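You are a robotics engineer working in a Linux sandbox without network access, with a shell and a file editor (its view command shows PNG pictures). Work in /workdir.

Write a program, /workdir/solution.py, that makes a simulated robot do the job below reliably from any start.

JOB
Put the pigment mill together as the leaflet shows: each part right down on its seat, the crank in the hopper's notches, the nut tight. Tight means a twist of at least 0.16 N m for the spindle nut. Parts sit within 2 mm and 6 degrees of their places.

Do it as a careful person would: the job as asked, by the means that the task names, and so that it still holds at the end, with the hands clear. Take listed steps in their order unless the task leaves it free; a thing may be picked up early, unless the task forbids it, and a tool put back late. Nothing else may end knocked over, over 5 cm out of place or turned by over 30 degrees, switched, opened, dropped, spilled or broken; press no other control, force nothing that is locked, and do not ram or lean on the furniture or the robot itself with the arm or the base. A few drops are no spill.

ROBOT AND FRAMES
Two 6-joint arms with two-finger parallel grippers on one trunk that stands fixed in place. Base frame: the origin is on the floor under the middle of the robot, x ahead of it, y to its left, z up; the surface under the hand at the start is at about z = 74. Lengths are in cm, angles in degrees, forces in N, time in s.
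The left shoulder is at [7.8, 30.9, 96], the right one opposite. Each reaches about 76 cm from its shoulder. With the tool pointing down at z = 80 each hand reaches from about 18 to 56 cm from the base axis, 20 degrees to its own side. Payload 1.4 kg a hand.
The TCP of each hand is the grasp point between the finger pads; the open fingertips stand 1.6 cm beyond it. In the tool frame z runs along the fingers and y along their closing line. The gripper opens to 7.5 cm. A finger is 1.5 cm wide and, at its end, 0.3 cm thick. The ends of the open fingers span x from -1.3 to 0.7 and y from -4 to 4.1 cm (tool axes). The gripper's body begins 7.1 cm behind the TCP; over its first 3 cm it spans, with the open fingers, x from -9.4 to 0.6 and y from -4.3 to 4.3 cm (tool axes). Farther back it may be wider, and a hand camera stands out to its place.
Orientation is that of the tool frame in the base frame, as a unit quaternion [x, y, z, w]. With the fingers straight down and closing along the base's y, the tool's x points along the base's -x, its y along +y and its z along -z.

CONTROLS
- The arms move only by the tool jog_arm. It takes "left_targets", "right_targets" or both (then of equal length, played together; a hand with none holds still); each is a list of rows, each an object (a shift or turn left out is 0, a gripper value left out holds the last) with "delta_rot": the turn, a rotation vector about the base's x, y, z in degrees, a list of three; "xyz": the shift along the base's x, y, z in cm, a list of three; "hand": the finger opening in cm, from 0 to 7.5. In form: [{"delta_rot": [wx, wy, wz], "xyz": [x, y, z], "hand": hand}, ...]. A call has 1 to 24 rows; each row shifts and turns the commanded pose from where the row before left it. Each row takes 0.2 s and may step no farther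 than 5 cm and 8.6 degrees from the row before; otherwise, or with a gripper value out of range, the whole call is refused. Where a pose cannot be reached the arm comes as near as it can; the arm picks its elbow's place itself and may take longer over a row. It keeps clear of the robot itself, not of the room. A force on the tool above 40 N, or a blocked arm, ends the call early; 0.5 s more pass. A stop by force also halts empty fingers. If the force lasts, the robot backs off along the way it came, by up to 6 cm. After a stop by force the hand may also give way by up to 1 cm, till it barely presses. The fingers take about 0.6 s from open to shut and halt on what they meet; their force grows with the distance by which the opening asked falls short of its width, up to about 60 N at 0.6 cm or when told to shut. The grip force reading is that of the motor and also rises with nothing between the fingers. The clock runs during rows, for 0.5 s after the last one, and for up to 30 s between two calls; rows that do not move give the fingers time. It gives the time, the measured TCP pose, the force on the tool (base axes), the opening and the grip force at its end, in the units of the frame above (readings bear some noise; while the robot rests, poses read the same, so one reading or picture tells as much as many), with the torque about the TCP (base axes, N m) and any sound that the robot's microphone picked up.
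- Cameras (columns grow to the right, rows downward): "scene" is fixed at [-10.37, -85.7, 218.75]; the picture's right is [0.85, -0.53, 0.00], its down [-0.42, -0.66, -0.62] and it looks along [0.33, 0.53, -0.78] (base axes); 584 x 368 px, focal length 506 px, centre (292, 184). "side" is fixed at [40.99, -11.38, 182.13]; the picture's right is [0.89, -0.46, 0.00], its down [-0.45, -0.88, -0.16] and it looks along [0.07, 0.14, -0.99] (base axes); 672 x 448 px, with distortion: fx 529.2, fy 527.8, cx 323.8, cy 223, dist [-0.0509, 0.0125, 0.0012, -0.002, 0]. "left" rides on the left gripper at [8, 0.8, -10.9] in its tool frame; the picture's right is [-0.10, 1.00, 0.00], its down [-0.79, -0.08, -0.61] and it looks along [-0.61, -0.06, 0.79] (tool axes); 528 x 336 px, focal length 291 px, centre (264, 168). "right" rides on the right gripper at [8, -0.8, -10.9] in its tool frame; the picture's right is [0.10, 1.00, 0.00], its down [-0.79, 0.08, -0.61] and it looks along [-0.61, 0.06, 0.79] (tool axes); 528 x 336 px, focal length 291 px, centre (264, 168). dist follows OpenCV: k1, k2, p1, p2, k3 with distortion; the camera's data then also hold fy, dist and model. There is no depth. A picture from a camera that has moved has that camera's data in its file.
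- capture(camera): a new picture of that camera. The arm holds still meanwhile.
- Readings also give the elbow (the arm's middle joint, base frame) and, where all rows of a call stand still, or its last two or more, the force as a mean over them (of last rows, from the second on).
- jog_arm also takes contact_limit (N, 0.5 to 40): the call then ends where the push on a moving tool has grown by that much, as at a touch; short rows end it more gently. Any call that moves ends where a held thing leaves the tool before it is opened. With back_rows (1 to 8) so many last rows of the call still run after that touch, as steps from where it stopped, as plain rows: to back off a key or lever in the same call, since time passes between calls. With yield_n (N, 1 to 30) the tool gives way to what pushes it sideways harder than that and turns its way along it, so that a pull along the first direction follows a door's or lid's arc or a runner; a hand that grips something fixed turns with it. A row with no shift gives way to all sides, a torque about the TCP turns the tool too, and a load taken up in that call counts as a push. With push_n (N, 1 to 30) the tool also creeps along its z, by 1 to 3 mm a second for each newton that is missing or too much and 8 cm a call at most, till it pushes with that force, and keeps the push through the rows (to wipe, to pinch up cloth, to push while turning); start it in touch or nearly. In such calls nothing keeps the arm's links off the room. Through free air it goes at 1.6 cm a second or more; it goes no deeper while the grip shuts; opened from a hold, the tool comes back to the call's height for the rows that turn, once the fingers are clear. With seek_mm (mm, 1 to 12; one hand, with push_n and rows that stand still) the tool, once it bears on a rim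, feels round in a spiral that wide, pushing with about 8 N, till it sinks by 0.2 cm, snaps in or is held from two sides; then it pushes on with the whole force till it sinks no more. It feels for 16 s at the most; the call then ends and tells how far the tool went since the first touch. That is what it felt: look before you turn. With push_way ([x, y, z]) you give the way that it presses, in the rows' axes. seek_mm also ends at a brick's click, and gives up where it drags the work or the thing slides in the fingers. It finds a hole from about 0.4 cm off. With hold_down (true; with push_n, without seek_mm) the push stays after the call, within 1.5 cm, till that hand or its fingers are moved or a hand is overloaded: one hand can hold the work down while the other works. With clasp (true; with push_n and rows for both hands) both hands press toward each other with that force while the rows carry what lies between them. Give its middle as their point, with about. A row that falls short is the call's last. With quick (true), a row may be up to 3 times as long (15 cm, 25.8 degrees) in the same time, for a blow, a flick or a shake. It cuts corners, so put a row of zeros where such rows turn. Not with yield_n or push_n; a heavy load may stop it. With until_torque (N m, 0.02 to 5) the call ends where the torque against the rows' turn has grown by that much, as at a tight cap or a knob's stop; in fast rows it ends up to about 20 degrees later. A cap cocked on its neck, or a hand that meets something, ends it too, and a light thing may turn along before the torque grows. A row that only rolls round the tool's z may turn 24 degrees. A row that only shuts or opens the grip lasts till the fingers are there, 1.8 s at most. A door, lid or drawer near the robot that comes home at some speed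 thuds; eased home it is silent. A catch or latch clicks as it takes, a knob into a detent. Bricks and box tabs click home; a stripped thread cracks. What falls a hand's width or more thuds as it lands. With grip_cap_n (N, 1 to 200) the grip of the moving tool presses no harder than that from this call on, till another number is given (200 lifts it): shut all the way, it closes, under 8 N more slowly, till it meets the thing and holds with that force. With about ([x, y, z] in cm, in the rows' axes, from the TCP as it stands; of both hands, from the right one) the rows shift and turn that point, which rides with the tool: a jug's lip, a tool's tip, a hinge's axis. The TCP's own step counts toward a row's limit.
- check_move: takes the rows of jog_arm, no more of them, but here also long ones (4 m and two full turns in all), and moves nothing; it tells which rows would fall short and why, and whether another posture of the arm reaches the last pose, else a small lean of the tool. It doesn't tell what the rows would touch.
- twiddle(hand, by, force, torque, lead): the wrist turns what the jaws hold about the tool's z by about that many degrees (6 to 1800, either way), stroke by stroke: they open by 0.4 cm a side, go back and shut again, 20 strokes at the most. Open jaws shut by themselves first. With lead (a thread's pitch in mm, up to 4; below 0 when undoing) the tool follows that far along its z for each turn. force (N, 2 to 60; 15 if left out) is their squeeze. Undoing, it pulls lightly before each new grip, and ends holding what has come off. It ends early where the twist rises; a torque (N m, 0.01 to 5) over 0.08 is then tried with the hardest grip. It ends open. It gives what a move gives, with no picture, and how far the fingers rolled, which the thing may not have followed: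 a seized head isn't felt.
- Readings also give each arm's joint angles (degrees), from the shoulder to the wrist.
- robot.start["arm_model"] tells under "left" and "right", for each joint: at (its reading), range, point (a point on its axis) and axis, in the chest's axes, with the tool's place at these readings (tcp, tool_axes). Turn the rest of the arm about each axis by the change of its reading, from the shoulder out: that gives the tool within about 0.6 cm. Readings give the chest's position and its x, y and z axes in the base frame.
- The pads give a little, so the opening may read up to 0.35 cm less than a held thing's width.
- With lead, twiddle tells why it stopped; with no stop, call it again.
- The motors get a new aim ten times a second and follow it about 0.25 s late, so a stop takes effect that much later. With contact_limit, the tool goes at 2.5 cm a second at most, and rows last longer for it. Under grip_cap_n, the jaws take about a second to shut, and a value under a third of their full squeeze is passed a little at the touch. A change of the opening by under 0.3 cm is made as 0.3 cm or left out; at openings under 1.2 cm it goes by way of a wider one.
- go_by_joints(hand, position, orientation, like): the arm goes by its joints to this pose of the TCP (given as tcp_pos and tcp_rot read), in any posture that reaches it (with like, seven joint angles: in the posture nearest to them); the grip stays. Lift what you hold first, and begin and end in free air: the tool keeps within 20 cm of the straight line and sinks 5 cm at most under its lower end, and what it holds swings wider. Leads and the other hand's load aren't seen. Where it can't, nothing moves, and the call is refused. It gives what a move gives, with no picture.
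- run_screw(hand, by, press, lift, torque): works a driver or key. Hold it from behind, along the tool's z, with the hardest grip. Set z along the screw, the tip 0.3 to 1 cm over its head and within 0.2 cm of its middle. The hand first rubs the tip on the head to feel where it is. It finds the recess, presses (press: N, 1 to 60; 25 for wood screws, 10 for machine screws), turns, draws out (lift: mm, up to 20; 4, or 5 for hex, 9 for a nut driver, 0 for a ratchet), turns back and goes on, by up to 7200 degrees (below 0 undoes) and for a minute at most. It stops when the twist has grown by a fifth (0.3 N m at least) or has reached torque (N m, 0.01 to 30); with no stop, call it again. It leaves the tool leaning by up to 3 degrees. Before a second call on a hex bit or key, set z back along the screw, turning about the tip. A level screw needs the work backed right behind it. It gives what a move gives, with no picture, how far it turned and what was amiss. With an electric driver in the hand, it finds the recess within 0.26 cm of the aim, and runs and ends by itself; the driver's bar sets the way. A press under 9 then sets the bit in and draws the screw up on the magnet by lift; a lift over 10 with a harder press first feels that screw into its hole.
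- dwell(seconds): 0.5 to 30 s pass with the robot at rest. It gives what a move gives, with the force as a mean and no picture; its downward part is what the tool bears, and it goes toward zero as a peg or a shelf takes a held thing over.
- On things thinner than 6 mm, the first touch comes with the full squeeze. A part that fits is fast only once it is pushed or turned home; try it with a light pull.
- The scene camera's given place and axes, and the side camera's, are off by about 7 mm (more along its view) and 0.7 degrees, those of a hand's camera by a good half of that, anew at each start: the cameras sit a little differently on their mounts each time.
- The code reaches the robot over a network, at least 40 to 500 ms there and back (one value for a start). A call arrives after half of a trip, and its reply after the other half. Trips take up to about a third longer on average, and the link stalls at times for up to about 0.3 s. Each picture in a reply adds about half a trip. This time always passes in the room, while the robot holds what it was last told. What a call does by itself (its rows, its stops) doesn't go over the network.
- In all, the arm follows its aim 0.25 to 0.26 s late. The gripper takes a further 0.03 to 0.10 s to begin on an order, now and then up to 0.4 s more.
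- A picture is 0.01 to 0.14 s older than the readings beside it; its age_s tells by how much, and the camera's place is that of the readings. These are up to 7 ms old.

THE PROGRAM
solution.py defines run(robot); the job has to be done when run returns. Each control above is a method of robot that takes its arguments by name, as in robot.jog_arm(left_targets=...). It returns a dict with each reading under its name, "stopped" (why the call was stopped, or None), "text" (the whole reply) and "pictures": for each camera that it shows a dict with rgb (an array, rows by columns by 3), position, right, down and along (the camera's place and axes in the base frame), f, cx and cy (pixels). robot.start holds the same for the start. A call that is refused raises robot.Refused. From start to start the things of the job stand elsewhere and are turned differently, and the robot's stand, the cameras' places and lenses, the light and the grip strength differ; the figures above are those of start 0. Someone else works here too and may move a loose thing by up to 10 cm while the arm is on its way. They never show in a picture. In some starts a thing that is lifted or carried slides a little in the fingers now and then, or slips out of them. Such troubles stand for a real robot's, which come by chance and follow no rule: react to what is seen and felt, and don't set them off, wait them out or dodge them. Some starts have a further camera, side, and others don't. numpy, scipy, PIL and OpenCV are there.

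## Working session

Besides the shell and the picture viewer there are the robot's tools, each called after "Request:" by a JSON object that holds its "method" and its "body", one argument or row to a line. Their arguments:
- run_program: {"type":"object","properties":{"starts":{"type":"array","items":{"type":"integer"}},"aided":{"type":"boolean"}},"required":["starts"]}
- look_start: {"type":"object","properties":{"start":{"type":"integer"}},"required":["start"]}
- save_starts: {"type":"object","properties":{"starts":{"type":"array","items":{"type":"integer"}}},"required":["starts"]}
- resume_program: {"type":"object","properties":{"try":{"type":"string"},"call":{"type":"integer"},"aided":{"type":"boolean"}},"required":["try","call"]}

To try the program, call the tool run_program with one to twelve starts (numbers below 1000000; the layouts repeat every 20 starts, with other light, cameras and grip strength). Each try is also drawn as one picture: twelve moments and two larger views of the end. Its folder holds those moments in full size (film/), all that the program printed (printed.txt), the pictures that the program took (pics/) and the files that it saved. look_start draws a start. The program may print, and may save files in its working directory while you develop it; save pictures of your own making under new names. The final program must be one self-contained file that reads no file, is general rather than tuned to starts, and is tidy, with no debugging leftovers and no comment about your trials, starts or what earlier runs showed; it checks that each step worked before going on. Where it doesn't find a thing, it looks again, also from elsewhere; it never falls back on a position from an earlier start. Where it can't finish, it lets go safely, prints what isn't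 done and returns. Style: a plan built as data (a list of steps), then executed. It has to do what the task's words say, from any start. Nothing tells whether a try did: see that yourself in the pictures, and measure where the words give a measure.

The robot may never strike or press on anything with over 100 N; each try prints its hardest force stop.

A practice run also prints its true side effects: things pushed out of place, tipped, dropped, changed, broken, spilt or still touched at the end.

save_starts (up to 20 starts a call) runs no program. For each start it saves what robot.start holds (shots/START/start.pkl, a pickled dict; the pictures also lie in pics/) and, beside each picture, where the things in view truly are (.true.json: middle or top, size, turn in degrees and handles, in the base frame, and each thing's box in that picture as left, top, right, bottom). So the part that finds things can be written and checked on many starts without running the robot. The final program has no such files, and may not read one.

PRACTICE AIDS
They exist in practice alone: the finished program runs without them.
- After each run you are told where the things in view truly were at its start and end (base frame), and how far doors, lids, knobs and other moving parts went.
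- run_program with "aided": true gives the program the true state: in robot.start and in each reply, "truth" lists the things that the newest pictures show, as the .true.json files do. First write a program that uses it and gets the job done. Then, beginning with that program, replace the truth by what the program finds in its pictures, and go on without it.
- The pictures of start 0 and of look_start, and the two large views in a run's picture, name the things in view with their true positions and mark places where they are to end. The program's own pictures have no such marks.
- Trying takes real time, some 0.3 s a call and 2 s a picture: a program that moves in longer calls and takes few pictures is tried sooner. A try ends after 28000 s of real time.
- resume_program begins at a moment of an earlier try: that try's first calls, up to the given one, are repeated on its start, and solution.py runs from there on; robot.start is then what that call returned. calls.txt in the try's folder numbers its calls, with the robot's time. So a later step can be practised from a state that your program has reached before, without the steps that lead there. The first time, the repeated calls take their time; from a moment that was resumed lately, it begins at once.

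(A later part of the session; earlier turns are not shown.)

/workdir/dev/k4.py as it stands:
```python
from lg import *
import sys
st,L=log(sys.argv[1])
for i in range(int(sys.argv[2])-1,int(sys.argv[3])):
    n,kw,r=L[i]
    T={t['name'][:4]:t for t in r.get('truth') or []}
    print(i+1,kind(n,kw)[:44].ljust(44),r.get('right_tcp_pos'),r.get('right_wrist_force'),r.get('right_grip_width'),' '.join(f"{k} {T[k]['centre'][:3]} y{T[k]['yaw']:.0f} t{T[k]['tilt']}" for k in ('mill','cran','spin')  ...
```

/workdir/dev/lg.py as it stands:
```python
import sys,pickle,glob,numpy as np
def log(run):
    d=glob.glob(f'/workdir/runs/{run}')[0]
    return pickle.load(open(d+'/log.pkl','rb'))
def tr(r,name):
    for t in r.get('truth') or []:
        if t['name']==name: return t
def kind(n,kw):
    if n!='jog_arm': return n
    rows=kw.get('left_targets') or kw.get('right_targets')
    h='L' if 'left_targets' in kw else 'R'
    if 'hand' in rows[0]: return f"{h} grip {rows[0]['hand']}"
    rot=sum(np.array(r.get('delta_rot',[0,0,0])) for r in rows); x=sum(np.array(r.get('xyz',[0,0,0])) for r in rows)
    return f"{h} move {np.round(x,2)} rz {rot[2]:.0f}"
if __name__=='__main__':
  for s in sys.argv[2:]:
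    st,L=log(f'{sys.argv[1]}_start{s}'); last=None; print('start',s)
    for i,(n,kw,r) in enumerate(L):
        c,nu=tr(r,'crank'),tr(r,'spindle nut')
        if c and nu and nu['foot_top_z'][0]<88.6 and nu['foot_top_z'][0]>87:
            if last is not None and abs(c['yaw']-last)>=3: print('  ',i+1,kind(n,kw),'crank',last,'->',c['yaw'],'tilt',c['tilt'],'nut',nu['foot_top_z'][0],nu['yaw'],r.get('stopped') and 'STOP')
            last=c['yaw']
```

```bash
cd /workdir; sed -n 520,985p solution.py
```

```text
    A[:3, 3:] = np.cross(T[:3, 3], T[:3, :3], axis=0) * DEG
    return A


def at_point(twists, point):
    """Twists about the base's origin (columns) as shifts of a point and turns."""
    return np.vstack([twists[:3] + np.cross(twists[3:] * DEG, point, axis=0), twists[3:]])


class Frame:
    """A pose relative to a parent frame; six entries of the filter's state are its errors, in the parent's axes."""

    def __init__(self, world, parent, local, spread):
        self.world, self.parent, self.local = world, parent, local
        self.slots = world.enlist(self, np.zeros(6))
        self.loosen(spread)

    def pose(self):
        return self.parent.pose() @ self.local if self.parent else self.local

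    def axes(self):
        """Maps a twist in its own axes to one in its parent's."""
        return adjoint(pose(R=self.local[:3, :3]))

    def jacobian(self):
        J = self.parent.jacobian() if self.parent else np.zeros((6, len(self.world.doubt)))
        J[:, self.slots] += adjoint(self.pose()) @ self.axes().T
        return J

    def correct(self, errors):
        self.local = moved(self.local, errors)

    def loosen(self, spread):
        """Adds doubt, given along and about its own axes."""
        self.world.doubt[np.ix_(self.slots, self.slots)] += self.axes() * np.square(spread) @ self.axes().T

    def put(self, parent, T, spread):
        """Forget all about this frame: it is near pose T."""
        self.parent, self.local = parent, inv(parent.pose()) @ T
        self.world.doubt[self.slots] = self.world.doubt[:, self.slots] = 0
        self.loosen(spread)

    def hand_over(self, parent, spread):
        """From now on this frame moves with another parent."""
        relative = self.world.sensitivity(self, parent)
        self.parent, self.local = parent, inv(parent.pose()) @ self.pose()
        change = np.eye(len(self.world.doubt))
        change[self.slots] = self.axes() @ relative
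        self.world.doubt = change @ self.world.doubt @ change.T
        self.loosen(spread)


class Part(Frame):
    """Has a model for each way that it can lie, the upright one first."""

    def __init__(self, world, *models):
        super().__init__(world, None, np.eye(4), np.zeros(6))
        self.models, self.model, self.name, self.known = models, models[0], models[0].name, False

    @property
    def shape(self):
        return self.model.shape


@dataclass
class Find:
    """A place where a part may be, and how well the picture bears that out."""
    score: float
    model: Model = None
    pose: np.ndarray = None
    spread: tuple = None
    fit: Fit = None


class Arm:
    """The tool frame: the pose that the motors report, corrected by errors of the joints."""
    OFFSET = np.array([1.2, 1.2, 1.2, 3.0, 3.0, 3.0])    # fixed for a run
    PLAY = np.array([0.2, 0.25, 0.25, 0.5, 0.5, 0.5])    # changes with posture and load

    def __init__(self, world, name, start):
        self.world, self.name = world, name
        model, chest = start["arm_model"][name], pose(start["chest position"], np.array(start["chest axes"]).T)
        self.joints = [i for i, axis in enumerate(model["axis"]) if norm(axis) > 0.5]
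        self.zero, self.range = (np.array(model[key], float)[self.joints] for key in ("at", "range"))
        self.points = apply(chest, model["point"])[self.joints]
        self.axes = [chest[:3, :3] @ model["axis"][i] / norm(model["axis"][i]) for i in self.joints]
        self.tool = chest @ pose(model["tcp"], squared_up(np.array(model["tool_axes"]).T))
        self.errors = np.zeros(12)
        self.slots = world.enlist(self, np.r_[self.OFFSET, self.PLAY])
        self.angles = self.zero
        self.read(start)
        data = start["pictures"][name]
        lens = pose(data["position"], squared_up(np.array([data["right"], data["down"], data["along"]]).T))
        self.camera = Frame(world, self, inv(self.reported) @ lens, (0.3, 0.3, 0.5, 0.4, 0.4, 0.4))

    def read(self, reply):
        name = self.name
        angles = np.array(reply[name + "_joint angles"], float)[self.joints]
        self.travel, self.angles = norm(angles - self.angles), angles
        self.reported = pose(reply[name + "_tcp_pos"], Rotation.from_quat(reply[name + "_tcp_rot"]).as_matrix())
        self.opening = reply[name + "_grip_width"]
        self.force, self.torque = np.array(reply[name + "_wrist_force"]), np.array(reply[name + "_wrist_torque"])
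        self.shape, self.cache = hand_shape(self.opening), None
        if self.travel > 0.15:
            self.forget_play(math.exp(-0.01 - self.travel / 80))

    def forget_play(self, kept):
        play, doubt = self.slots[6:], self.world.doubt
        doubt[play] *= kept
        doubt[:, play] *= kept
        doubt[play, play] += (1 - kept ** 2) * self.PLAY ** 2
        self.correct(np.r_[np.zeros(6), (kept - 1) * self.errors[6:]])

    def give_way(self):
        """The joints may have yielded to a load."""
        self.world.doubt[self.slots[6:], self.slots[6:]] += 2 * self.PLAY ** 2

    def forward(self, angles):
        """The tool's pose at these joint angles, and its twists (about the origin) for each joint."""
        T, points, axes = np.eye(4), [], []
        for point, axis, angle in zip(self.points, self.axes, angles - self.zero):
            points.append(apply(T, point))
            axes.append(T[:3, :3] @ axis)
            R = turn(axis * angle)
            T = T @ pose(point - R @ point, R)
        return T @ self.tool, np.c_[np.cross(points, axes) * DEG, axes].T

    def solve(self, target, margin=4.0, start=None):
        """Joint readings at which the tool truly has the target pose; None if out of reach."""
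        target, errors = target @ inv(self.state()[2]), self.errors[:6] + self.errors[6:]
        limits = self.range + (margin, -margin)
        limits[2, 0] += 3 * margin          # the elbow is never stretched out
        angles, scale = self.angles if start is None else start, np.array([1, 1, 1, 0.3, 0.3, 0.3])
        for _ in range(25):
            T, J = self.forward(angles + errors)
            miss, J = between(T, target) * scale, at_point(J, T[:3, 3]) * scale[:, None]
            if norm(miss) < 0.003:
                return angles
            step = np.linalg.solve(J.T @ J + 1e-4 * np.eye(6), J.T @ miss)
            angles = np.clip(angles + step * min(1, 25 / np.abs(step).max()), *limits.T)
        return None

    def state(self):
        if self.cache is None:
            T, J = self.forward(self.angles + self.errors[:6] + self.errors[6:])
            rounding = inv(self.forward(self.angles)[0]) @ self.reported
            self.cache = T @ rounding, J, rounding
        return self.cache

    def pose(self):
        return self.state()[0]

    def jacobian(self):
        J = np.zeros((6, len(self.world.doubt)))
        J[:, self.slots] = np.tile(self.state()[1], 2)
        return J

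    def correct(self, errors):
        self.errors, self.cache = self.errors + errors, None


class World:
    """An error-state Kalman filter over both arms, their cameras, the board and the parts."""
    FINE, ROUGH = (0.015, 0.015, 0.015, 0.15, 0.15, 0.15), (0.3, 0.3, 0.3, 5, 5, 15)     # trust in a fit

    def __init__(self, start):
        self.members, self.doubt = [], np.zeros((0, 0))
        self.arms = [Arm(self, name, start) for name in ("left", "right")]
        self.board = Frame(self, None, pose((0, 0, TABLE_Z + 1)), (0, 0, 1.5, 0, 0, 0))
        self.parts = {model.name: Part(self, model) for model in (MILL, BEDSTONE, RUNNER, HOPPER, CRANK)}
        self.parts[NUT.name] = Part(self, NUT, FLIPPED_NUT, NUT_ON_RIM)

    def read(self, reply):
        for arm in self.arms:
            arm.read(reply)

    def enlist(self, member, spread):
        self.members.append(member)
        self.doubt = block_diag(self.doubt, np.diag(np.square(spread)))
        return np.arange(len(self.doubt) - len(spread), len(self.doubt))

    def sensitivity(self, frame, other):
        """How the frame's pose relative to the other one, in its own axes, depends on the state."""
        return adjoint(inv(frame.pose())) @ (frame.jacobian() - other.jacobian())

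    def doubt_between(self, frame, other):
        H = self.sensitivity(frame, other)
        return H @ self.doubt @ H.T

    def hidden(self, P, eye, but):
        """Which of the points (base frame) lie behind a hand or a known part."""
        hidden = np.zeros(len(P), bool)
        for thing in self.arms + [part for part in self.parts.values() if part.known]:
            if thing not in but:
                back = inv(thing.pose())
                hidden |= thing.shape.hides(apply(back, P), apply(back, eye), 0.12 if thing in self.arms else 0.04)
        return hidden

    def stacked(self, thing):
        """A part with all that sits on it."""
        above = [part for part in self.parts.values() if part.parent is thing and thing not in self.arms]
        return [thing] + [member for part in above for member in self.stacked(part)]

    def visible_edges(self, thing, camera, picture):
        """A function from the thing's pose in the camera to its edge samples in plain sight."""
        lens, members = camera.pose(), self.stacked(thing)
        shapes = [(member.shape, inv(member.pose()) @ thing.pose()) for member in members]

        def edges_at(T):
            eye = inv(T)[:3, 3]
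            E = np.vstack([placed(inv(into), shape.outline(apply(into, eye))) for shape, into in shapes])
            P = apply(T, E[:, :3])
            E = E[picture.shows(picture.project(P)) & (P[:, 2] > 3)]
            for shape, into in shapes if thing not in self.arms else ():
                E = E[~shape.hides(apply(into, E[:, :3]), apply(into, eye), -0.04)]
            return E[~self.hidden(apply(lens @ T, E[:, :3]), lens[:3, 3], members)]

        return edges_at

    def fit(self, thing, camera, picture, extra=np.zeros(6)):
        return picture.fit(inv(camera.pose()) @ thing.pose(), self.visible_edges(thing, camera, picture),
                           self.doubt_between(thing, camera) + np.diag(np.square(extra)))

    def absorb(self, thing, camera, fit, error=FINE):
        damping = np.linalg.inv(np.eye(6) + fit.information * np.square(error))
        information, pull, total = damping @ fit.information, damping @ fit.pull, np.zeros(len(self.doubt))
        for _ in range(3):
            H = self.sensitivity(thing, camera)
            gain = self.doubt @ H.T @ np.linalg.inv(np.eye(6) + information @ H @ self.doubt @ H.T)
            miss = twist_of(inv(thing.pose()) @ camera.pose() @ fit.pose)
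            step = gain @ (pull + information @ (miss + H @ total)) - total
            total += step
            for member in self.members:
                member.correct(step[member.slots])
        self.doubt -= gain @ information @ H @ self.doubt
        self.doubt = (self.doubt + self.doubt.T) / 2

    def centre(self, part, base):
        """Takes in that a part is on the axis of another."""
        T = inv(base.pose()) @ part.pose()
        T[:2, 3] = 0
        self.absorb(part, base, Fit(T, np.diag([2e3, 2e3, 0, 0, 0, 0]), np.zeros(6)))

    def line_up(self, part, camera, picture):
        """While the camera's place is vague, takes no more from a part than roughly where it is."""
        if np.trace(self.doubt_between(part, camera)[:3, :3]) > 0.6 ** 2:
            fit = self.fit(part, camera, picture, (0, 0, 0, 0, 0, 6))
            if fit.score > GOOD_FIT:
                self.absorb(part, camera, fit, self.ROUGH)

    def check_yaw(self, part, camera, picture):
        """Tries a round part at all its yaws, in case it was first seen from too far to tell."""
        local, symmetry, doubt = part.local, part.model.symmetry, (0, 0, 0, 0, 0, 6)

        def score(yaw):
            part.local = local @ upright((0, 0, 0), yaw)
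            return self.fit(part, camera, picture, doubt).score + 0.015 * (yaw == 0)

        if 0 < symmetry < 360:
            part.local = local @ upright((0, 0, 0), max(range(-symmetry // 2, symmetry // 2, 15), key=score))
            part.loosen(doubt)

    def check_side(self, part, camera, picture):
        """Tells which way up the nut lies by the dark mouth of its hole, which stands higher on the collar."""
        before = part.model

        def merit(model):
            part.model = model
            fit = self.fit(part, camera, picture, (0.5, 0.5, 0.5, 2, 2, 0))
            inside, around = (picture.colours(fit.pose[None], ring(r, 1.5))[0, :, 0].mean() for r in (0.25, 0.55))
            return fit.score + 0.2 * min(around - inside, 1.5) if fit.score > GOOD_FIT else 0.1 * (model is before)

        if before in (NUT, FLIPPED_NUT) and part.parent is self.board:
            part.model = max((NUT, FLIPPED_NUT), key=merit)

    def sharpen_yaw(self, part, camera, picture):
        """Sets a part's yaw by edges that are too short to count in a fit, like the sides of notches."""
        yaws, edges_at = np.arange(-15, 15.1, 1.5), self.visible_edges(part, camera, picture)
        poses = [inv(camera.pose()) @ part.pose() @ upright((0, 0, 0), yaw) for yaw in yaws]
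        merits = np.array([picture.yaw_merit(T, edges_at(T)) for T in poses])
        best = yaws[merits.argmax()]
        if abs(best) > 2 and merits.max() > 1.4 * merits[abs(yaws - best) > 4].max():
            part.local = part.local @ upright((0, 0, 0), best)
            part.loosen((0, 0, 0, 0, 0, 2))
            self.track(part, camera, picture)

    def track(self, thing, camera, picture, slacks=(), arm=None):
        """Corrects the state by the thing's edges. It may be off by one of the slacks: the arm's fault, if given.

        Returns True if it is there, False if it is not, None if the picture cannot tell.
        """
        fit = self.fit(thing, camera, picture)
        for slack in slacks if fit.samples >= ENOUGH_EDGE else ():
            shifted = self.fit(thing, camera, picture, slack)
            if shifted.score > max(fit.score + 0.06, GOOD_FIND) and shifted.surprise < 16:
                fit = shifted
                if arm:
                    arm.give_way()
                else:
                    thing.loosen(slack)
            if fit.score > GOOD_FIND:
                break
        if fit.score > GOOD_FIT:
            self.absorb(thing, camera, fit)
            return True
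        return False if fit.samples >= ENOUGH_EDGE else None

    def search(self, part, camera, picture):
        """Looks for a part anywhere on or beside the board. If it is not in the picture, nothing changes."""
        before, upright_model = (part.model, part.parent, part.local, self.doubt.copy()), part.models[0]
        flat = (1.0, 1.0, 0.5, 1.5, 1.5, 8) if upright_model is CRANK else (0.6, 0.6, 0.02, 0.15, 0.15, 8)
        strayed, last_yaw = part.parent is not None, yaw_of(part.pose())

        def attempt(model, T, spread):
            part.model = model
            part.put(self.board, T, spread)
            fit = self.fit(part, camera, picture)
            return Find(fit.score * picture.colour_match(model, fit.pose[None])[0] ** 0.2, model, T, spread, fit)

        def best_of(finds):
            return max(finds, key=lambda find: find.score, default=Find(0))

        def scan(model, level, spread):
            rest = self.board.pose() @ upright((0, 0, level), last_yaw)
            best = best_of(attempt(model, T, spread) for T in picture.candidates(model, camera.pose(), rest))
            if best.score > 0.1 and model.symmetry:
                yaws = [0] if model is CRANK else range(-model.symmetry // 2, model.symmetry // 2, 15)
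                best = best_of(attempt(model, best.pose @ upright((0, 0, 0), yaw), spread) for yaw in yaws)
                yaw = yaw_of(inv(best.pose) @ camera.pose() @ best.fit.pose)
                best = attempt(model, best.pose @ upright((0, 0, 0), yaw), spread)
            return best

        models = part.models if strayed else [part.model]
        best = best_of(scan(model, 0.5 * (model is CRANK), flat) for model in models)
        if strayed:
            beside = best_of(scan(model, -BOARD_THICKNESS, flat) for model in models)
            best = beside if beside.score > best.score + 0.04 else best
        if strayed and best.score < GOOD_FIND:
            best = scan(upright_model, 0, (1.0, 1.0, 0.8, 10, 10, 8))
        if best.score < GOOD_FIND:
            part.model, part.parent, part.local, self.doubt = before
            return False
        part.model, part.known = best.model, True
        part.put(self.board, best.pose, best.spread)
        self.absorb(part, camera, best.fit)
        return True

# ---------------------------------------------------------------- moving

class Trouble(Exception):
    """A step did not work out."""


class Hand:
    """Moves one arm. Its joints trail their commands, so it closes in on a pose in several moves."""
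    FRICTION = np.array([0.1, 0.26, 0.26, 0.6, 0.55, 0.55])     # how far each joint trails
    HELD_UP = 18                                                # N against the way to go
    OPEN = 7.5

    def __init__(self, robot, world, arm):
        self.robot, self.world, self.arm, self.name = robot, world, arm, arm.name
        self.side = 1 if arm.name == "left" else -1
        self.aim = arm.angles

    def pose(self):
        return self.arm.pose()

    def heading(self):
        """Where the fingers lean to."""
        x, y = self.pose()[:2, 1]
        return math.atan2(-x, y) / DEG

    def lean(self):
        """How far they lean there; below 0 they lean back."""
        return math.atan2(-self.pose()[2, 0], -self.pose()[2, 2]) / DEG

    def bearing(self, point):
        """The heading from the shoulder to a point."""
        x, y = (point - self.arm.points[0])[:2]
        return math.atan2(y, x) / DEG

    def jog(self, rows, **options):
        """Plays the rows; tells why they were stopped, if they were."""
        for first in range(0, len(rows), 24):
            reply = self.robot.jog_arm(**{self.name + "_targets": rows[first:first + 24]}, **options)
            self.world.read(reply)
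            if reply["stopped"]:
                return reply["stopped"]
        return None

    def grip(self, opening, force=200):
        stopped = self.jog([{"hand": float(opening)}, {}], grip_cap_n=force)
        if stopped and opening == 0:
            raise Trouble(f"the {self.name} hand was stopped while closing: {stopped}")

    def glide(self, path, **options):
        """Moves through true tool poses, a row for each, adding each joint's friction the way that it turns."""
        arm, rows = self.arm, []
        angles, lead = arm.angles, np.clip(self.aim - arm.angles, -self.FRICTION, self.FRICTION)
        command = arm.forward(angles + lead)[0]
        for target in path:
            goal = arm.solve(target, margin=0.5, start=angles)
            if goal is None:
                raise Trouble(f"the {self.name} hand cannot reach {target[:3, 3].round(1)}")
            way = goal - angles
            lead = lead + np.clip(np.abs(way) / 0.12, 0, 1) ** 2 * (np.sign(way) * self.FRICTION - lead)
            before, command, angles = command, arm.forward(goal + lead)[0], goal
            step = between(before, command)
            count = math.ceil(max(norm(step[:3]) / 4.8, norm(step[3:]) / 8.4, 0.5))
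            rows += [{"xyz": (step[:3] / count).tolist(), "delta_rot": (step[3:] / count).tolist()}] * count
        stopped = self.jog(rows, **options)
        self.aim = arm.angles if stopped else angles + lead
        return stopped

    def step_to(self, target, pace=2.5):
        start = self.pose()
        step = between(start, target)
        count = max(1, math.ceil(norm(step[:3]) / pace), math.ceil(norm(step[3:]) / min(6, 3 * pace)))
        stopped = self.glide([moved(start, step * (k + 1) / count) for k in range(count)])
        if stopped:
            raise Trouble(f"the {self.name} hand was stopped: {stopped}")

    def move(self, target, tolerance=1.5, point=(0, 0, 0), pace=2.5, tries=8):
        """Brings the tool to the target, till a point of it (tool frame) is within the tolerance, or is held up."""
        for _ in range(tries):
            miss = between(self.pose() @ pose(point), target @ pose(point))
            there = norm(miss[:3] * (1, 1, 0.5)) < tolerance and norm(miss[3:]) < 0.5 + 3 * tolerance
            if there or self.arm.force @ miss[:3] < -self.HELD_UP * norm(miss[:3]):
                return
            self.step_to(target, pace)

    def travel(self, target, height, tolerance=1.5):
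        """Goes to the target by way of a safe height."""
        if norm((target - self.pose())[:2, 3]) > 3:
            start = pose(self.pose()[:3, 3], tool_axes(self.heading(), 10)) if self.lean() < 0 else self.pose()
            for T in (start, target):
                over = raised(T, max(0.0, height - T[2, 3]))
                for _ in range(8):
                    if self.reaches(over):
                        break
                    over = pose(turn((0, 0, self.bearing(over[:3, 3]))) @ (-1.5, 0, 0)) @ over
                self.move(over)
        self.move(target, tolerance)

    def reaches(self, *targets):
        return all(self.arm.solve(T) is not None for T in targets)

    def picture(self):
        """Takes a picture once both arms are at rest; their wrists creep on after a move."""
        for _ in range(3):
            if max(arm.travel for arm in self.world.arms) > 0.5:
                self.jog([{}])
        return Picture(self.robot.capture(camera=self.name)["pictures"][self.name])



# ---------------------------------------------------------------- the job

@dataclass(frozen=True)
class Fitting:
    """How a part is gripped and where it goes."""
    model: Model
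    on: Model                      # the part that it turns with
    seat: float                    # height of its seat above the mill's underside
    key: float                     # how far above the seat its key begins to engage
    aim: float                     # how well its hole has to be centred over the spindle
```

```bash
cd /workdir; sed -n 985,1330p solution.py
```

```text
    aim: float                     # how well its hole has to be centred over the spindle
    handle: tuple                  # where the fingertips go
    width: float
    squeeze: float
    push: float                    # how far the hand may be commanded beyond the seat


SNUG, WIDE = 0.12, 0.3
FITTINGS = {fitting.model: fitting for fitting in (
    Fitting(BEDSTONE, MILL, 4.62, 1.2, WIDE, (0, 0, 0.5), 5.5, 60, 0.8),
    Fitting(RUNNER, MILL, 6.62, 0, SNUG, (0, 0, 0.5), 5.5, 60, 0.5),
    Fitting(HOPPER, RUNNER, 8.79, 0.8, WIDE, (0, 0, 1.0), 5.5, 45, 0.5),
    Fitting(CRANK, HOPPER, 11.64, 0.6, SNUG, (6.52, 0, 1.2), 1.6, 60, 0.5),
    Fitting(NUT, MILL, 12.5, 0, SNUG, (0, 0, 0.5), 3.05, 40, 0.15))}
ROLL_HANDLES = {FLIPPED_NUT: (0, 0, 0.2), NUT_ON_RIM: (0, 0, 0.9)}

TIP = np.array([0.45, 0, 1.5])                  # the lowest corner of the leaning fingers (tool frame)
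SPINDLE_TIP, THREAD_TOP, PITCH = 14.12, 13.22, 0.125
MOST_LEAN = 62                                  # beyond this the hand's camera comes near the board
ROLL = (45, -39)                                # the leans between which a toppled part is rolled over
BACKLASH = 4                                    # the runner lags so far behind the crank
STIFFNESS = 16                                  # N for each cm that a hand trails its command
TIGHT = 0.32                                    # N m, with a margin over the 0.16 asked for

SLID = (0.4, 0.4, 0.4, 7, 7, 3)                 # how far off a part may be that is loose or held,
PIVOTED = (0.7, 0.7, 0.5, 13, 13, 6)            # that has been pushed round in the fingers,
YIELDED = (0.35, 0.35, 0.35, 1.2, 1.2, 1.2)     # that is seen from an arm under load,
HUNG = (0.02, 0.02, 0.6, 0.3, 0.3, 3)           # or that has caught on the spindle


class Job:
    def __init__(self, robot):
        self.world = World(robot.start)
        self.hands = [Hand(robot, self.world, arm) for arm in self.world.arms]
        self.mill = self.part(MILL)
        self.kit = self.crank_yaw = self.worker = self.source = self.hold = None
        for arm in self.world.arms:
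            self.world.track(arm, arm.camera, Picture(robot.start["pictures"][arm.name]))

    def part(self, model):
        return self.world.parts[model.name]

    def other(self, hand):
        return self.hands[hand is self.hands[0]]

    def by_distance(self, point):
        """The hands, first the one whose shoulder is nearer to the point."""
        return sorted(self.hands, key=lambda hand: norm(hand.arm.points[0] - point))

    def safe_height(self):
        return self.world.board.pose()[2, 3] + 19

    def on_mill(self, part):
        """The part's pose relative to the mill base."""
        return inv(self.mill.pose()) @ part.pose()

    def height(self, part):
        return self.on_mill(part)[2, 3]

    def is_on_spindle(self, part, depth):
        return self.height(part) < SPINDLE_TIP - depth and norm(self.on_mill(part)[:2, 3]) < 0.7

    def is_mounted(self, part):
        return part in self.world.stacked(self.mill)

    # ------------------------------------------------------------ looking

    def look(self, hand, loose=None, turned=None, wanted=()):
        """Takes a picture and updates all that it shows. Tells for each known part whether it was seen in its place.

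        The loose part may have shifted, the turned one may have any yaw, and the wanted ones are searched for.
        """
        world, camera, picture = self.world, hand.arm.camera, hand.picture()
        known = sorted((part for part in world.parts.values() if part.known), key=lambda part: part is loose)
        for part in known:
            world.line_up(part, camera, picture)
        seen = {}
        for part in known:
            if part is turned:
                world.check_yaw(part, camera, picture)
                world.check_side(part, camera, picture)
            if part is self.mill:
                seen[part] = world.track(part, camera, picture, [YIELDED], hand.arm)
            elif part is not loose:
                seen[part] = world.track(part, camera, picture)
            elif part.parent is self.other(hand).arm:
                seen[part] = world.track(part, camera, picture, [YIELDED], part.parent)
            else:
                slacks = {world.board: [SLID], hand.arm: [SLID, PIVOTED]}.get(part.parent, [HUNG, SLID])
                seen[part] = world.track(part, camera, picture, slacks)
                if seen[part] and part.model is HOPPER:
                    world.sharpen_yaw(part, camera, picture)
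        for part in world.parts.values():
            strayed = seen.get(part) is False and part.parent is world.board and part is not self.mill
            if strayed or (part in wanted and not part.known):
                world.search(part, camera, picture)
        return seen

    def confirm(self, part, turned=None):
        """Both cameras look at the part; tells whether either saw it. A held part's own hand sees it best."""
        seen = self.look(self.worker, part, turned)[part]
        placed = seen and part.parent is self.worker.arm
        return self.look(self.other(self.worker), None if placed else part, turned)[part] or seen

    def lookouts(self, near=None):
        """Poses to search from, with their hands: first around a point, then all over the table."""
        height = self.world.board.pose()[2, 3] + 21
        if near is not None:
            hand = self.by_distance(near)[0]
            for back, swing in ((9, 0), (12, 25), (12, -25)):
                heading = hand.bearing(near) + swing
                place = np.r_[near[:2], height] - turn((0, 0, heading)) @ (back, 0, 0)
                yield hand, pose(place, tool_axes(heading, 14))
        for x, y, heading in ((43, 14, -20), (47, 26, 0), (33, 22, -10), (50, 18, 10), (38, 44, 15), (36, 12, -35)):
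            for hand in self.hands:
                yield hand, pose((x, hand.side * y, height), tool_axes(hand.side * heading, 12))

    def find(self, parts, near=None):
        """Looks from one place after another till the parts are known."""
        for hand, lookout in self.lookouts(near):
            if all(part.known for part in parts):
                return
            if hand.reaches(lookout):
                self.make_room(hand, lookout)
                hand.travel(lookout, self.safe_height())
                self.look(hand, wanted=parts)
        missing = [part.name for part in parts if not part.known]
        if missing:
            raise Trouble("cannot find the " + " and the ".join(missing))

    def make_room(self, hand, target):
        other = self.other(hand)
        if norm((other.pose() - target)[:2, 3]) < 20:
            self.park(other)

    def park(self, hand):
        height = self.safe_height()
        hand.travel(pose((36, hand.side * 30, height + 4), tool_axes(0, 15)), height)

    def watch(self, hand):
        """Puts a hand beside the mill, its camera on the spindle."""
        axis = self.mill.pose()[:3, 3]
        for swing, lean in ((28, 40), (20, 40), (28, 48), (10, 45)):
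            heading = hand.bearing(axis) - hand.side * swing
            post = pose(axis + turn((0, 0, heading)) @ (-13, 0, 17.5), tool_axes(heading, lean))
            if hand.reaches(post):
                if norm(between(hand.pose(), post)) > 5:
                    hand.travel(post, self.safe_height())
                top = self.world.stacked(self.mill)[-1]
                self.look(hand, turned=top if top.model in (MILL, RUNNER, HOPPER) else None)
                return
        raise Trouble(f"the {hand.name} hand cannot get a view of the mill")

    # ------------------------------------------------------------ picking up

    def grasp_pose(self, fitting, heading, lean, T=None):
        T = self.part(fitting.model).pose() if T is None else T
        axes = leaning(T) @ tool_axes(heading, lean)
        return pose(apply(T, fitting.handle) - axes @ TIP, axes)

    def final_yaws(self, fitting):
        """The yaws (base frame) at which the part may sit. The crank is to lie as it does in the kit."""
        if fitting.model is NUT:
            return yaw_of(self.part(NUT).pose()) + np.arange(-90, 91, 10)
        yaw = yaw_of(self.part(fitting.on).pose())
        if fitting.model in (BEDSTONE, RUNNER):
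            return yaw + np.arange(0, 360, 90)
        if fitting.model is HOPPER:
            return yaw + 90 * round(wrap(self.crank_yaw - yaw) / 90) + np.array([0, 180])
        return [yaw + 180 * round(wrap(self.crank_yaw - yaw) / 180)]

    def is_clear(self, tool, opening, but):
        points = apply(tool, hand_points(opening))
        return not any(part.shape.holds(apply(inv(part.pose()), points), 0.6).any()
                       for part in self.world.parts.values() if part.known and part is not but)

    def plan_grasp(self, fitting):
        """The hand, its heading and lean, such that it can both take the part and put it on the mill."""
        part, axis = self.part(fitting.model), self.mill.pose()[:3, 3]
        place, yaw, options = part.pose()[:3, 3], yaw_of(part.pose()), []
        for hand, lean, heading, final in itertools.product(self.hands, (40, 46, 52), yaw + np.arange(0, 360, 6),
                                                            self.final_yaws(fitting)):
            swing, off = wrap(heading - hand.bearing(place)), wrap(heading + final - yaw - hand.bearing(axis))
            cost = (swing ** 2 + 3 * off ** 2 + 0.8 * wrap(final - yaw) ** 2 + 150 * (lean - 40)
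                    + 3000 * (hand.side * (place - axis)[1] < 0))
            if fitting.model is CRANK:      # it cannot roll in fingers that close along its arm
                cost += 300 * abs(wrap(heading - yaw + 90, 180))
            if abs(swing) < 85 and abs(off) < 50:
                options.append((cost, hand, wrap(heading), lean, final))
        for _, hand, heading, lean, final in sorted(options, key=lambda option: option[0]):
            grasp = self.grasp_pose(fitting, heading, lean)
            put = [self.grasp_pose(fitting, heading + final - yaw, lean, upright(axis + (0, 0, z), final))
                   for z in (fitting.seat, SPINDLE_TIP + 2)]
            if (all(self.is_clear(raised(grasp, z), fitting.width + 2, part) for z in (0, 2, 4, 7))
                    and hand.reaches(*put, grasp, raised(grasp, put[1][2, 3] - grasp[2, 3]))):
                return hand, heading, lean, final - yaw
        raise Trouble(f"no way to grip the {part.name}")

    def overview(self, hand, fitting, heading, lean):
        """A pose over the part from which the hand's camera looks down on it as steeply as it can."""
        for steep in (20, 28, lean):
            view = self.grasp_pose(fitting, heading, steep) @ pose((0, 0, -6 - (steep - 20) / 10))
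            if hand.reaches(view) and self.is_clear(view, Hand.OPEN, self.part(fitting.model)):
                return view
        return raised(self.grasp_pose(fitting, heading, lean), 7)

    def close_in(self, hand, fitting, heading, lean):
        """Brings open fingers around the part, looking on the way. Tells whether the part stayed in its place."""
        part = self.part(fitting.model)
        planned, above = part.pose(), 3.5 if fitting.model in (CRANK, HOPPER) else 2.2
        self.watch(self.other(hand))
        hand.grip(min(Hand.OPEN, fitting.width + 2.5))
        hand.travel(self.overview(hand, fitting, heading, lean), self.safe_height(), 0.8)
        for height, tolerance, pace in ((above, 0.25, 1.5), (0.3, 0.15, 0.6), (0, 0.12, 0.3)):
            seen = self.look(hand, part, turned=part if height == above else None)[part]
            change = between(planned, part.pose())
            elsewhere = norm(change[:3]) > 1.5 or norm(change[3:]) > 15 or part.model is not fitting.model
            if elsewhere or not seen:
                part.known = elsewhere
                hand.move(raised(hand.pose(), max(0.0, planned[2, 3] + 10 - hand.pose()[2, 3])))
                return False
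            hand.move(raised(self.grasp_pose(fitting, heading, lean), height), tolerance, TIP, pace)
        return True

    def approach(self, fitting):
        """Gets a hand around the upright part, anew if it has been moved. Returns the hand and the turn planned."""
        part = self.part(fitting.model)
        for _ in range(9):
            if not part.known:
                self.find([part], part.pose()[:3, 3])
            if part.model is not fitting.model:
                self.roll_over(replace(fitting, model=part.model, handle=ROLL_HANDLES[part.model]))
                continue
            hand, heading, lean, turning = self.plan_grasp(fitting)
            if self.close_in(hand, fitting, heading, lean):
                return hand, turning
        raise Trouble(f"the {part.name} does not stay where it is seen")

    def take(self, hand, fitting):
        hand.grip(0, fitting.squeeze)
        self.part(fitting.model).hand_over(hand.arm, (0.15, 0.15, 0.1, 2, 2, 1.5))
        self.check_grip(hand, fitting)

    def lift(self, hand, fitting):
        """Takes the part off the board, noting where it lay."""
        part = self.part(fitting.model)
        self.worker, self.source, self.hold = hand, part.pose(), inv(part.pose()) @ hand.pose()
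        self.take(hand, fitting)
        hand.move(raised(hand.pose(), 3), pace=1)
        self.look(hand, part)

    def holds(self, hand, fitting):
        return abs(hand.arm.opening - fitting.width) < 0.55

    def check_grip(self, hand, fitting):
        if not self.holds(hand, fitting):
            raise Trouble(f"the {fitting.model.name} is not in the {hand.name} hand")

    # ------------------------------------------------------------ righting a toppled part

    def plan_roll(self, fitting):
        """The hand, its heading and lean for taking the part, and the tool's path to a free place on the board."""
        part, (forward, back) = self.part(fitting.model), ROLL
        place, yaw = part.pose()[:3, 3], yaw_of(part.pose())

        def fits(hand, *path):
            return hand.reaches(*path) and all(self.is_clear(T, fitting.width + 2, part) for T in path)

        for hand in self.by_distance(place):
            x, y = max((T[:2, 3] for model, T in self.kit.items() if model is not CRANK),
                       key=lambda spot: hand.side * spot[1])
            spot, across = np.array([x, y, self.world.board.pose()[2, 3]]), hand.side * 100
            path = [self.grasp_pose(fitting, heading, lean, upright(spot + (0, 0, height)))
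                    for heading, lean, height in ((hand.bearing(spot), 15, 12), (across, 0, 6), (across, back, 2))]
            if part.model is NUT_ON_RIM:        # from half way up, it drops onto its collar by itself
                ways = [(yaw, forward), (yaw, 25), (yaw, 8), (wrap(yaw + 180), forward)]
            else:
                ways = [(hand.bearing(place) + swing, forward) for swing in sorted(range(-75, 76, 15), key=abs)]
            for way in ways if fits(hand, *path, raised(path[-1], -2)) else ():
                if fits(hand, *(raised(self.grasp_pose(fitting, *way), z) for z in (0, 3, 7))):
                    return hand, way, path
        raise Trouble(f"no way to turn the {part.name} over")

    def roll_over(self, fitting):
        """Takes the part with the fingers leaning forward, and sets it down with them leaning back."""
        part = self.part(fitting.model)
        hand, way, path = self.plan_roll(fitting)
        if self.close_in(hand, fitting, *way):
            self.lift(hand, fitting)
            hand.travel(path[0], self.safe_height())
            for target in path[1:]:
                hand.move(target, 0.4, TIP)
            self.set_down(hand, fitting, self.world.board, self.height(part) - 4)
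            self.forget(part)

    # ------------------------------------------------------------ putting on the spindle

    def observe(self, hand, fitting):
        """Both cameras look at the held part."""
        part = self.part(fitting.model)
        self.check_grip(hand, fitting)
        part.loosen((0.03, 0.03, 0.03, 0.5, 0.5, 0.3))
        if not self.confirm(part):
            raise Trouble(f"lost sight of the {part.name}")
        if fitting.aim == SNUG and self.is_on_spindle(part, 1.3):
            self.world.centre(part, self.mill)

    def bring(self, hand, part, height, yaw, tolerance, tries=10):
        """Brings the held part upright onto the spindle's axis, at a height and yaw relative to the mill."""
        target = self.mill.pose() @ upright((0, 0, height), yaw) @ inv(part.local)
        if 180 - tilt_of(target) > MOST_LEAN:
            raise Trouble(f"the {part.name} has turned too far in the fingers")
        hand.move(target, tolerance, part.local[:3, 3], tries=tries)

    def sink(self, hand, part, height, stride, push=0.5, behind=0.0):
        """Lowers the held part to a height, or till it bears or skids. Returns how far the hand trails its command."""
        free, track = None, None
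        while behind < push and self.height(part) - behind > height + 0.1:
            before = self.height(part)
            drop = min(stride if behind < 0.3 else 0.25, before - behind - height)
            hand.step_to(raised(hand.pose(), -drop), pace=0.5)
            behind = max(0.0, behind + drop - (before - self.height(part)) - 0.04)
            if behind < 0.05 or free is None:
                free, track = min(hand.arm.force[2], np.inf if free is None else free + 1), hand.pose()
            elif behind > 0.12 and (hand.arm.force[2] - free > STIFFNESS * push - 2
                                    or norm((hand.pose() - track)[:2, 3]) > push):
                break
        return behind

    def thread_on(self, hand, fitting, yaw):
        """Gets the part's hole over the spindle's tip."""
        part = self.part(fitting.model)
        self.bring(hand, part, SPINDLE_TIP + 1.8, yaw, 0.5)
        self.observe(hand, fitting)
        for _ in range(6):
            for _ in range(3):
                self.bring(hand, part, SPINDLE_TIP + 0.4, yaw, 0.07)
                self.observe(hand, fitting)
                if norm(self.on_mill(part)[:2, 3]) < fitting.aim:
                    break
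            for height in (0.05, -0.3):
                self.bring(hand, part, SPINDLE_TIP + height, yaw, 0.0, tries=1)
            behind = self.sink(hand, part, SPINDLE_TIP - 1.0, 0.35)
            self.observe(hand, fitting)
            if self.is_on_spindle(part, 0.35):
                return
```

```bash
cd /workdir; sed -n 1330,1666p solution.py
```

```text
                return
            hand.step_to(raised(hand.pose(), behind + 0.8), pace=0.5)
        raise Trouble(f"the {part.name} does not go onto the spindle")

    def press(self, hand, fitting, behind=0.0):
        """Pushes the held part toward its seat, and looks. Returns how far the hand trails its command."""
        behind = self.sink(hand, self.part(fitting.model), fitting.seat - 1.0, 0.35, fitting.push, behind)
        hand.arm.forget_play(0.6)
        self.observe(hand, fitting)
        return behind

    def stir(self, hand, part, yaw, sweep):
        """Works the held part round the spindle's axis under a light push, till its key drops in."""
        start = self.height(part)
        for x, y, way in ((0, 0, 0), (0, 0, 1), (0, 0, -1), (1, 0, 0), (0, 1, 1), (-1, 0, 0), (0, -1, -1), (0, 0, 0)):
            height = self.height(part) + np.clip((hand.arm.force[2] - 5) / STIFFNESS, -0.2, 0.15)
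            place = upright((0.2 * x, 0.2 * y, height), yaw + way * sweep)
            hand.step_to(self.mill.pose() @ place @ inv(part.local), pace=1)
            if self.height(part) < start - 0.4:
                return

    def ease(self, hand, behind):
        """Takes the push off the held part."""
        for lift in (behind, 0.2, 0.2, 0.2):
            hand.step_to(raised(hand.pose(), lift), pace=0.5)
            if hand.arm.force[2] < 4.5:
                return

    def settle(self, hand, fitting, yaw):
        """Lowers the part along the spindle and onto its seat, feeling for its key."""
        part, ready = self.part(fitting.model), fitting.seat + fitting.key + 0.35
        for sweep in (4, 7, 10):
            behind = self.sink(hand, part, ready, 1.5, push=0.8)
            self.observe(hand, fitting)
            if self.height(part) < ready + 0.5:
                if fitting.key:
                    self.bring(hand, part, ready - 0.1, yaw, 0.08, tries=4)
                behind = self.press(hand, fitting)
            if not self.is_down(fitting, 0.3):
                self.stir(hand, part, yaw, sweep)
                behind = self.press(hand, fitting, max(0.0, hand.arm.force[2] / STIFFNESS))
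            down = self.is_down(fitting, 0.3)
            self.ease(hand, behind)
            if down:
                return
            self.bring(hand, part, self.height(part) + 0.5, yaw, 0.08, tries=2)
        raise Trouble(f"the {part.name} does not go down to its seat")

    def let_go(self, hand, fitting):
        """Opens the fingers, lifts them off what is under their tips, and draws them back."""
        hand.grip(min(Hand.OPEN, fitting.width + 1.4))
        hand.step_to(raised(hand.pose(), 0.7), pace=0.5)
        hand.move(hand.pose() @ pose((0, 0, -5.5)), pace=1.2)

    def mount(self, fitting, yaw=None):
        """Notes that the part has been left on the spindle, as it is turned now or at the yaw given."""
        part, height = self.part(fitting.model), THREAD_TOP if fitting.model is NUT else fitting.seat
        place = self.mill.pose() @ upright((0, 0, height), yaw_of(self.on_mill(part)) if yaw is None else yaw)
        part.put(self.part(fitting.on), place, (0.02, 0.02, 0.04, 0.1, 0.1, 2))

    def forget(self, part):
        """Notes that the part has got away, and lies somewhere below where it was."""
        place = np.r_[part.pose()[:2, 3], self.world.board.pose()[2, 3]]
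        part.put(self.world.board, upright(place, yaw_of(part.pose())), SLID)
        part.known = False

    def is_down(self, fitting, gap):
        """Whether the part is level on the axis, and no farther from its seat than the gap."""
        T = self.on_mill(self.part(fitting.model))
        return -0.5 < T[2, 3] - fitting.seat < gap and tilt_of(T) < 5 and norm(T[:2, 3]) < 0.5

    def is_seated(self, fitting):
        return self.is_mounted(self.part(fitting.model)) and self.is_down(fitting, 0.2)

    def nearest_yaw(self, fitting, yaw):
        """The final yaw, relative to the mill, that is nearest to a yaw in the base frame."""
        return min(self.final_yaws(fitting), key=lambda final: abs(wrap(final - yaw))) - yaw_of(self.mill.pose())

    def carry(self, fitting):
        """Takes the part and gets it onto the spindle. Returns its yaw on the mill."""
        part = self.part(fitting.model)
        hand, turning = self.approach(fitting)
        self.lift(hand, fitting)
        hand.move(raised(hand.pose(), SPINDLE_TIP + 1.8 - self.height(part)), 1.0, pace=1.8)
        self.check_grip(hand, fitting)
        yaw = self.nearest_yaw(fitting, yaw_of(self.source) + turning)
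        self.thread_on(hand, fitting, yaw)
        return yaw

    def is_at(self, hand, fitting):
        return norm(apply(hand.pose(), TIP) - apply(self.part(fitting.model).pose(), fitting.handle)) < 2

    def reach_in(self, hand, fitting, grasp):
        """Brings open fingers around a part that is on the spindle."""
        grasp = inv(self.mill.pose()) @ grasp
        hand.grip(min(Hand.OPEN, fitting.width + 2.2))
        hand.travel(self.mill.pose() @ grasp @ pose((0, 0, -5)), self.safe_height(), 0.3)
        self.look(hand)
        hand.move(self.mill.pose() @ grasp @ pose((0, 0, -1.5)), 0.3, TIP, pace=1)
        hand.move(self.mill.pose() @ grasp, 0.15, TIP, pace=1)

    def put_back(self, hand, fitting):
        """Returns the held part to where it was taken from, on a slant that lays it flat if it droops."""
        part, clear = self.part(fitting.model), SPINDLE_TIP + 2
        hand.move(raised(hand.pose(), max(0.0, clear - self.height(part))), 0.8, pace=1)
        for back, height in ((1, clear), (1, 8), (0.4, 4), (0, 1.5)):
            hand.move(self.source @ pose((-back * fitting.handle[0], 0, height)) @ self.hold, 0.5, pace=1.5)
        self.set_down(hand, fitting, self.world.board, -1.0)

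    def set_down(self, hand, fitting, support, height):
        """Lowers the held part till it bears on what is under it, and leaves it there."""
        part = self.part(fitting.model)
        with contextlib.suppress(Trouble):
            self.sink(hand, part, height, 0.35, 0.3)
        part.hand_over(support, SLID)
        self.let_go(hand, fitting)

    def recover(self, fitting):
        """After trouble with a part: frees the hand, and makes sure whether the part is on the spindle."""
        part, hand = self.part(fitting.model), self.worker
        if hand and part.parent is hand.arm:
            hand.jog([{}] * 4)
            if not self.holds(hand, fitting):
                if norm(self.on_mill(part)[:2, 3]) < 1:
                    self.mount(fitting)
                else:
                    hand.grip(Hand.OPEN)
            elif self.is_on_spindle(part, 1.0) and self.height(part) < fitting.seat + fitting.key + 1.5:
                self.set_down(hand, fitting, self.part(fitting.on), fitting.seat)
            else:
                self.put_back(hand, fitting)
        if self.is_mounted(part):
            if self.is_at(hand, fitting):
                self.let_go(hand, fitting)
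            self.watch(self.other(hand))
            if self.confirm(part, turned=part) and self.height(part) > fitting.seat - 0.5:
                return
        self.forget(part)

    def persevere(self, fitting, action):
        for attempt in range(7):
            try:
                if attempt:
                    self.recover(fitting)
                return action()
            except Trouble as trouble:
                print(f"Trouble with the {fitting.model.name}: {trouble}.")
        raise Trouble(f"gave up on the {fitting.model.name}")

    # ------------------------------------------------------------ turning the nut

    def nut_pose(self, heading):
        """The tool around the nut, high enough for the fingertips to pass over the crank."""
        return raised(self.grasp_pose(FITTINGS[NUT], heading, 40), 0.35)

    def swing(self, hand, angle, stride, **options):
        """Turns the hand about the spindle, following its thread; below 0 is clockwise, and down."""
        mill, start = self.mill.pose(), hand.pose()
        angles = np.linspace(0, angle, math.ceil(abs(angle) / stride) + 1)[1:]
        return hand.glide([mill @ upright((0, 0, a * PITCH / 360), a) @ inv(mill) @ start for a in angles], **options)

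    def regrip_nut(self, hand, heading, squeeze):
        """Swings the open fingers over the crank to the heading, and takes the nut where the camera sees it."""
        nut, start = self.part(NUT), hand.heading()
        hand.grip(5.2)
        headings = np.linspace(start, heading, math.ceil(abs(heading - start) / 7.5) + 1)
        path = [raised(self.nut_pose(h), 0.9) for h in (start, *headings)]
        if hand.glide(path + [raised(self.nut_pose(heading), 0.25)]):
            raise Trouble(f"the {hand.name} hand was stopped beside the nut")
        nut.loosen((0, 0, 0.03, 0, 0, 0))
        if not self.look(hand, turned=self.part(RUNNER))[nut]:
            raise Trouble("lost sight of the nut")
        hand.move(self.nut_pose(heading), 0.13, TIP, tries=3)
        hand.move(self.nut_pose(heading), 0.4, TIP, tries=2)
        hand.grip(0, squeeze)
        self.check_grip(hand, FITTINGS[NUT])

    def snug(self, hand, idle):
        """Turns the nut in small steps till the twist, less the arm's own friction, says that it is tight."""
        twists = [0.0]
        while twists[-1] < TIGHT and len(twists) < 26 and self.holds(hand, FITTINGS[NUT]):
            self.swing(hand, -1.5, 2)
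            twists.append(hand.arm.torque[2] - idle)
        self.swing(hand, 1.5, 2)
        return np.mean(sorted(twists)[-3:]) > 0.75 * TIGHT

    def run_down(self, gap):
        """Turns the nut stroke by stroke till it is this near to its seat or, with no gap, till it is tight."""
        hand, nut, fitting, idle = self.worker, self.part(NUT), FITTINGS[NUT], [0.08]
        middle = hand.bearing(self.mill.pose()[:3, 3])
        self.park(self.other(hand))
        if not self.is_at(hand, fitting):
            self.reach_in(hand, fitting, self.nut_pose(middle))
        for _ in range(45):
            self.regrip_nut(hand, middle + 34, 20)
            left = self.height(nut) - fitting.seat
            if self.height(nut) > THREAD_TOP - 0.1:
                hand.step_to(raised(hand.pose(), -0.12))
            binds = self.swing(hand, -74, 6.8 if gap else 3.2, until_torque=0.15) or left < -0.06
            if gap and left < (0.2 if binds else gap):
                return self.let_go(hand, fitting)
            if not binds:
                idle.append(hand.arm.torque[2])
                continue
            self.regrip_nut(hand, middle + 18, 30)
            if not self.is_seated(fitting):
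                self.swing(hand, 16, 4)
            elif not gap and self.snug(hand, np.median(idle)):
                return self.let_go(hand, fitting)
        raise Trouble("the nut does not go down")

    # ------------------------------------------------------------ turning the crank

    def crank_error(self):
        """Looks from both sides. Returns the turns that bring crank and runner to where the leaflet has them."""
        for hand in self.hands:
            self.watch(hand)
            self.look(hand, turned=self.part(RUNNER))
        mill, runner, crank = (yaw_of(self.part(model).pose()) for model in (MILL, RUNNER, CRANK))
        return wrap(self.crank_yaw + wrap(mill - self.crank_yaw, 90) - crank), wrap(mill - runner, 90)

    def turn_crank(self, hand, heading, angle, beyond):
        """Turns the crank by its knob: first beyond the angle, to take hopper and runner along, then back."""
        fitting = FITTINGS[CRANK]
        self.reach_in(hand, fitting, raised(self.grasp_pose(fitting, heading, 40), 0.6))
        hand.grip(0, 15)
        self.check_grip(hand, fitting)
        start, yaw = inv(self.mill.pose()) @ hand.pose(), yaw_of(self.on_mill(self.part(CRANK)))
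        for stroke, reached in ((angle + beyond, angle + beyond), (-beyond, angle)):
            self.swing(hand, stroke, 3)
            hand.move(self.mill.pose() @ upright((0, 0, 0), reached) @ start, 0.12, tries=2)
        for model in (RUNNER, HOPPER, CRANK):
            self.mount(FITTINGS[model], yaw + angle)

    # ------------------------------------------------------------ the steps of the plan

    def survey(self):
        self.find(list(self.world.parts.values()))
        for hand in self.hands:
            self.watch(hand)
        self.kit = {model: self.part(model).pose() for model in FITTINGS}
        self.crank_yaw = yaw_of(self.kit[CRANK])

    def stack(self, model):
        fitting, part = FITTINGS[model], self.part(model)

        def attempt():
            if self.is_seated(fitting):
                return
            if self.is_mounted(part):
                lean = np.clip(self.worker.lean(), 40, 46)
                self.reach_in(self.worker, fitting, self.grasp_pose(fitting, self.worker.heading(), lean))
                yaw = self.nearest_yaw(fitting, yaw_of(part.pose()))
                self.take(self.worker, fitting)
            else:
                yaw = self.carry(fitting)
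            self.settle(self.worker, fitting, yaw)
            self.mount(fitting)
            self.let_go(self.worker, fitting)
            if not (self.confirm(part) and self.is_seated(fitting)):
                raise Trouble(f"the {part.name} is not on its seat")

        self.persevere(fitting, attempt)

    def screw_nut(self, gap):
        fitting, nut = FITTINGS[NUT], self.part(NUT)

        def attempt():
            if not self.is_mounted(nut):
                self.carry(fitting)
                self.sink(self.worker, nut, THREAD_TOP - 0.35, 0.15, fitting.push)
                self.swing(self.worker, -30, 6)
                self.mount(fitting)
            self.run_down(gap)

        self.persevere(fitting, attempt)

    def straighten_crank(self):
        for _ in range(4):
            error, lag = self.crank_error()
            if abs(error) < 2 and abs(lag) < 3.5:
                return
            knob = apply(self.part(CRANK).pose(), FITTINGS[CRANK].handle)
            hand = self.by_distance(knob)[0]
            try:
                self.turn_crank(hand, hand.bearing(knob) - error / 2, error, math.copysign(BACKLASH, error + lag))
            except Trouble as trouble:
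                print(f"Trouble with the crank: {trouble}.")
            self.let_go(hand, FITTINGS[CRANK])
        print(f"The crank is left {self.crank_error()[0]:.0f} degrees from where the leaflet has it.")

    def inspect(self):
        seen = [self.look(hand) for hand in self.hands]
        loose = [model.name for model, fitting in FITTINGS.items()
                 if not (self.is_seated(fitting) and any(view[self.part(model)] for view in seen))]
        if loose:
            raise Trouble("not seen on its seat: " + ", ".join(loose))

    def withdraw(self):
        """Sets down whatever is still held, and takes both hands away."""
        for hand in self.hands:
            try:
                for fitting in FITTINGS.values():
                    if self.part(fitting.model).parent is hand.arm:
                        self.recover(fitting)
                hand.grip(Hand.OPEN)
                self.park(hand)
            except Trouble as trouble:
                print(f"While withdrawing: {trouble}.")


# ---------------------------------------------------------------- the plan

PLAN = [
    ("find the parts", Job.survey),
    ("seat the bedstone on the square boss", Job.stack, BEDSTONE),
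    ("lay the runner stone on the bedstone", Job.stack, RUNNER),
    ("seat the hopper on the runner's square", Job.stack, HOPPER),
    ("lay the crank in the hopper's notches", Job.stack, CRANK),
    ("screw the nut onto the spindle", Job.screw_nut, 0.17),
    ("turn the crank as the leaflet shows it", Job.straighten_crank),
    ("tighten the nut", Job.screw_nut, 0),
    ("check that all parts sit right", Job.inspect),
]


def run(robot):
    job, to_do = Job(robot), list(PLAN)
    try:
        while to_do:
            _, action, *arguments = to_do[0]
            action(job, *arguments)
            to_do.pop(0)
        print("The mill is put together.")
    except (Trouble, robot.Refused) as trouble:
        print(f"Stopped: {trouble}. Not done: {'; '.join(step[0] for step in to_do)}.")
    job.withdraw()
```

```bash
cd /workdir/dev; export OMP_NUM_THREADS=1 OPENBLAS_NUM_THREADS=1; python3 k4.py 033_start87 1 726 2>&1 | awk '{print}' > /tmp/k87.txt; grep -n "mill" /tmp/k87.txt | sed -E 's/^([0-9]+):.*(mill \[[^]]*\] y-?[0-9]+).*/\1 \2/' | awk '{k=$2 $3 $4 $5 $6; if (k!=p) print; p=k}' | head -40
```

```text
2 mill [54.4, -2.0, 82.3] y-90
81 mill [54.5, -2.0, 82.3] y-90
403 mill [54.5, -2.0, 82.3] y-91
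554 mill [54.6, -2.0, 82.3] y-91
561 mill [54.5, -2.0, 82.3] y-91
571 mill [54.6, -2.0, 82.3] y-91
579 mill [54.5, -2.0, 82.3] y-91
611 mill [54.6, -2.0, 82.3] y-91
666 mill [54.5, -2.0, 82.3] y-91
673 mill [54.6, -2.0, 82.3] y-91
681 mill [54.5, -2.0, 82.3] y-91
689 mill [54.6, -2.0, 82.3] y-91
709 mill [54.5, -2.0, 82.3] y-91
714 mill [54.5, -2.0, 82.3] y-92
715 mill [54.4, -2.0, 82.3] y-93
716 mill [54.3, -2.0, 82.3] y-95
717 mill [54.2, -2.0, 82.3] y-96
```

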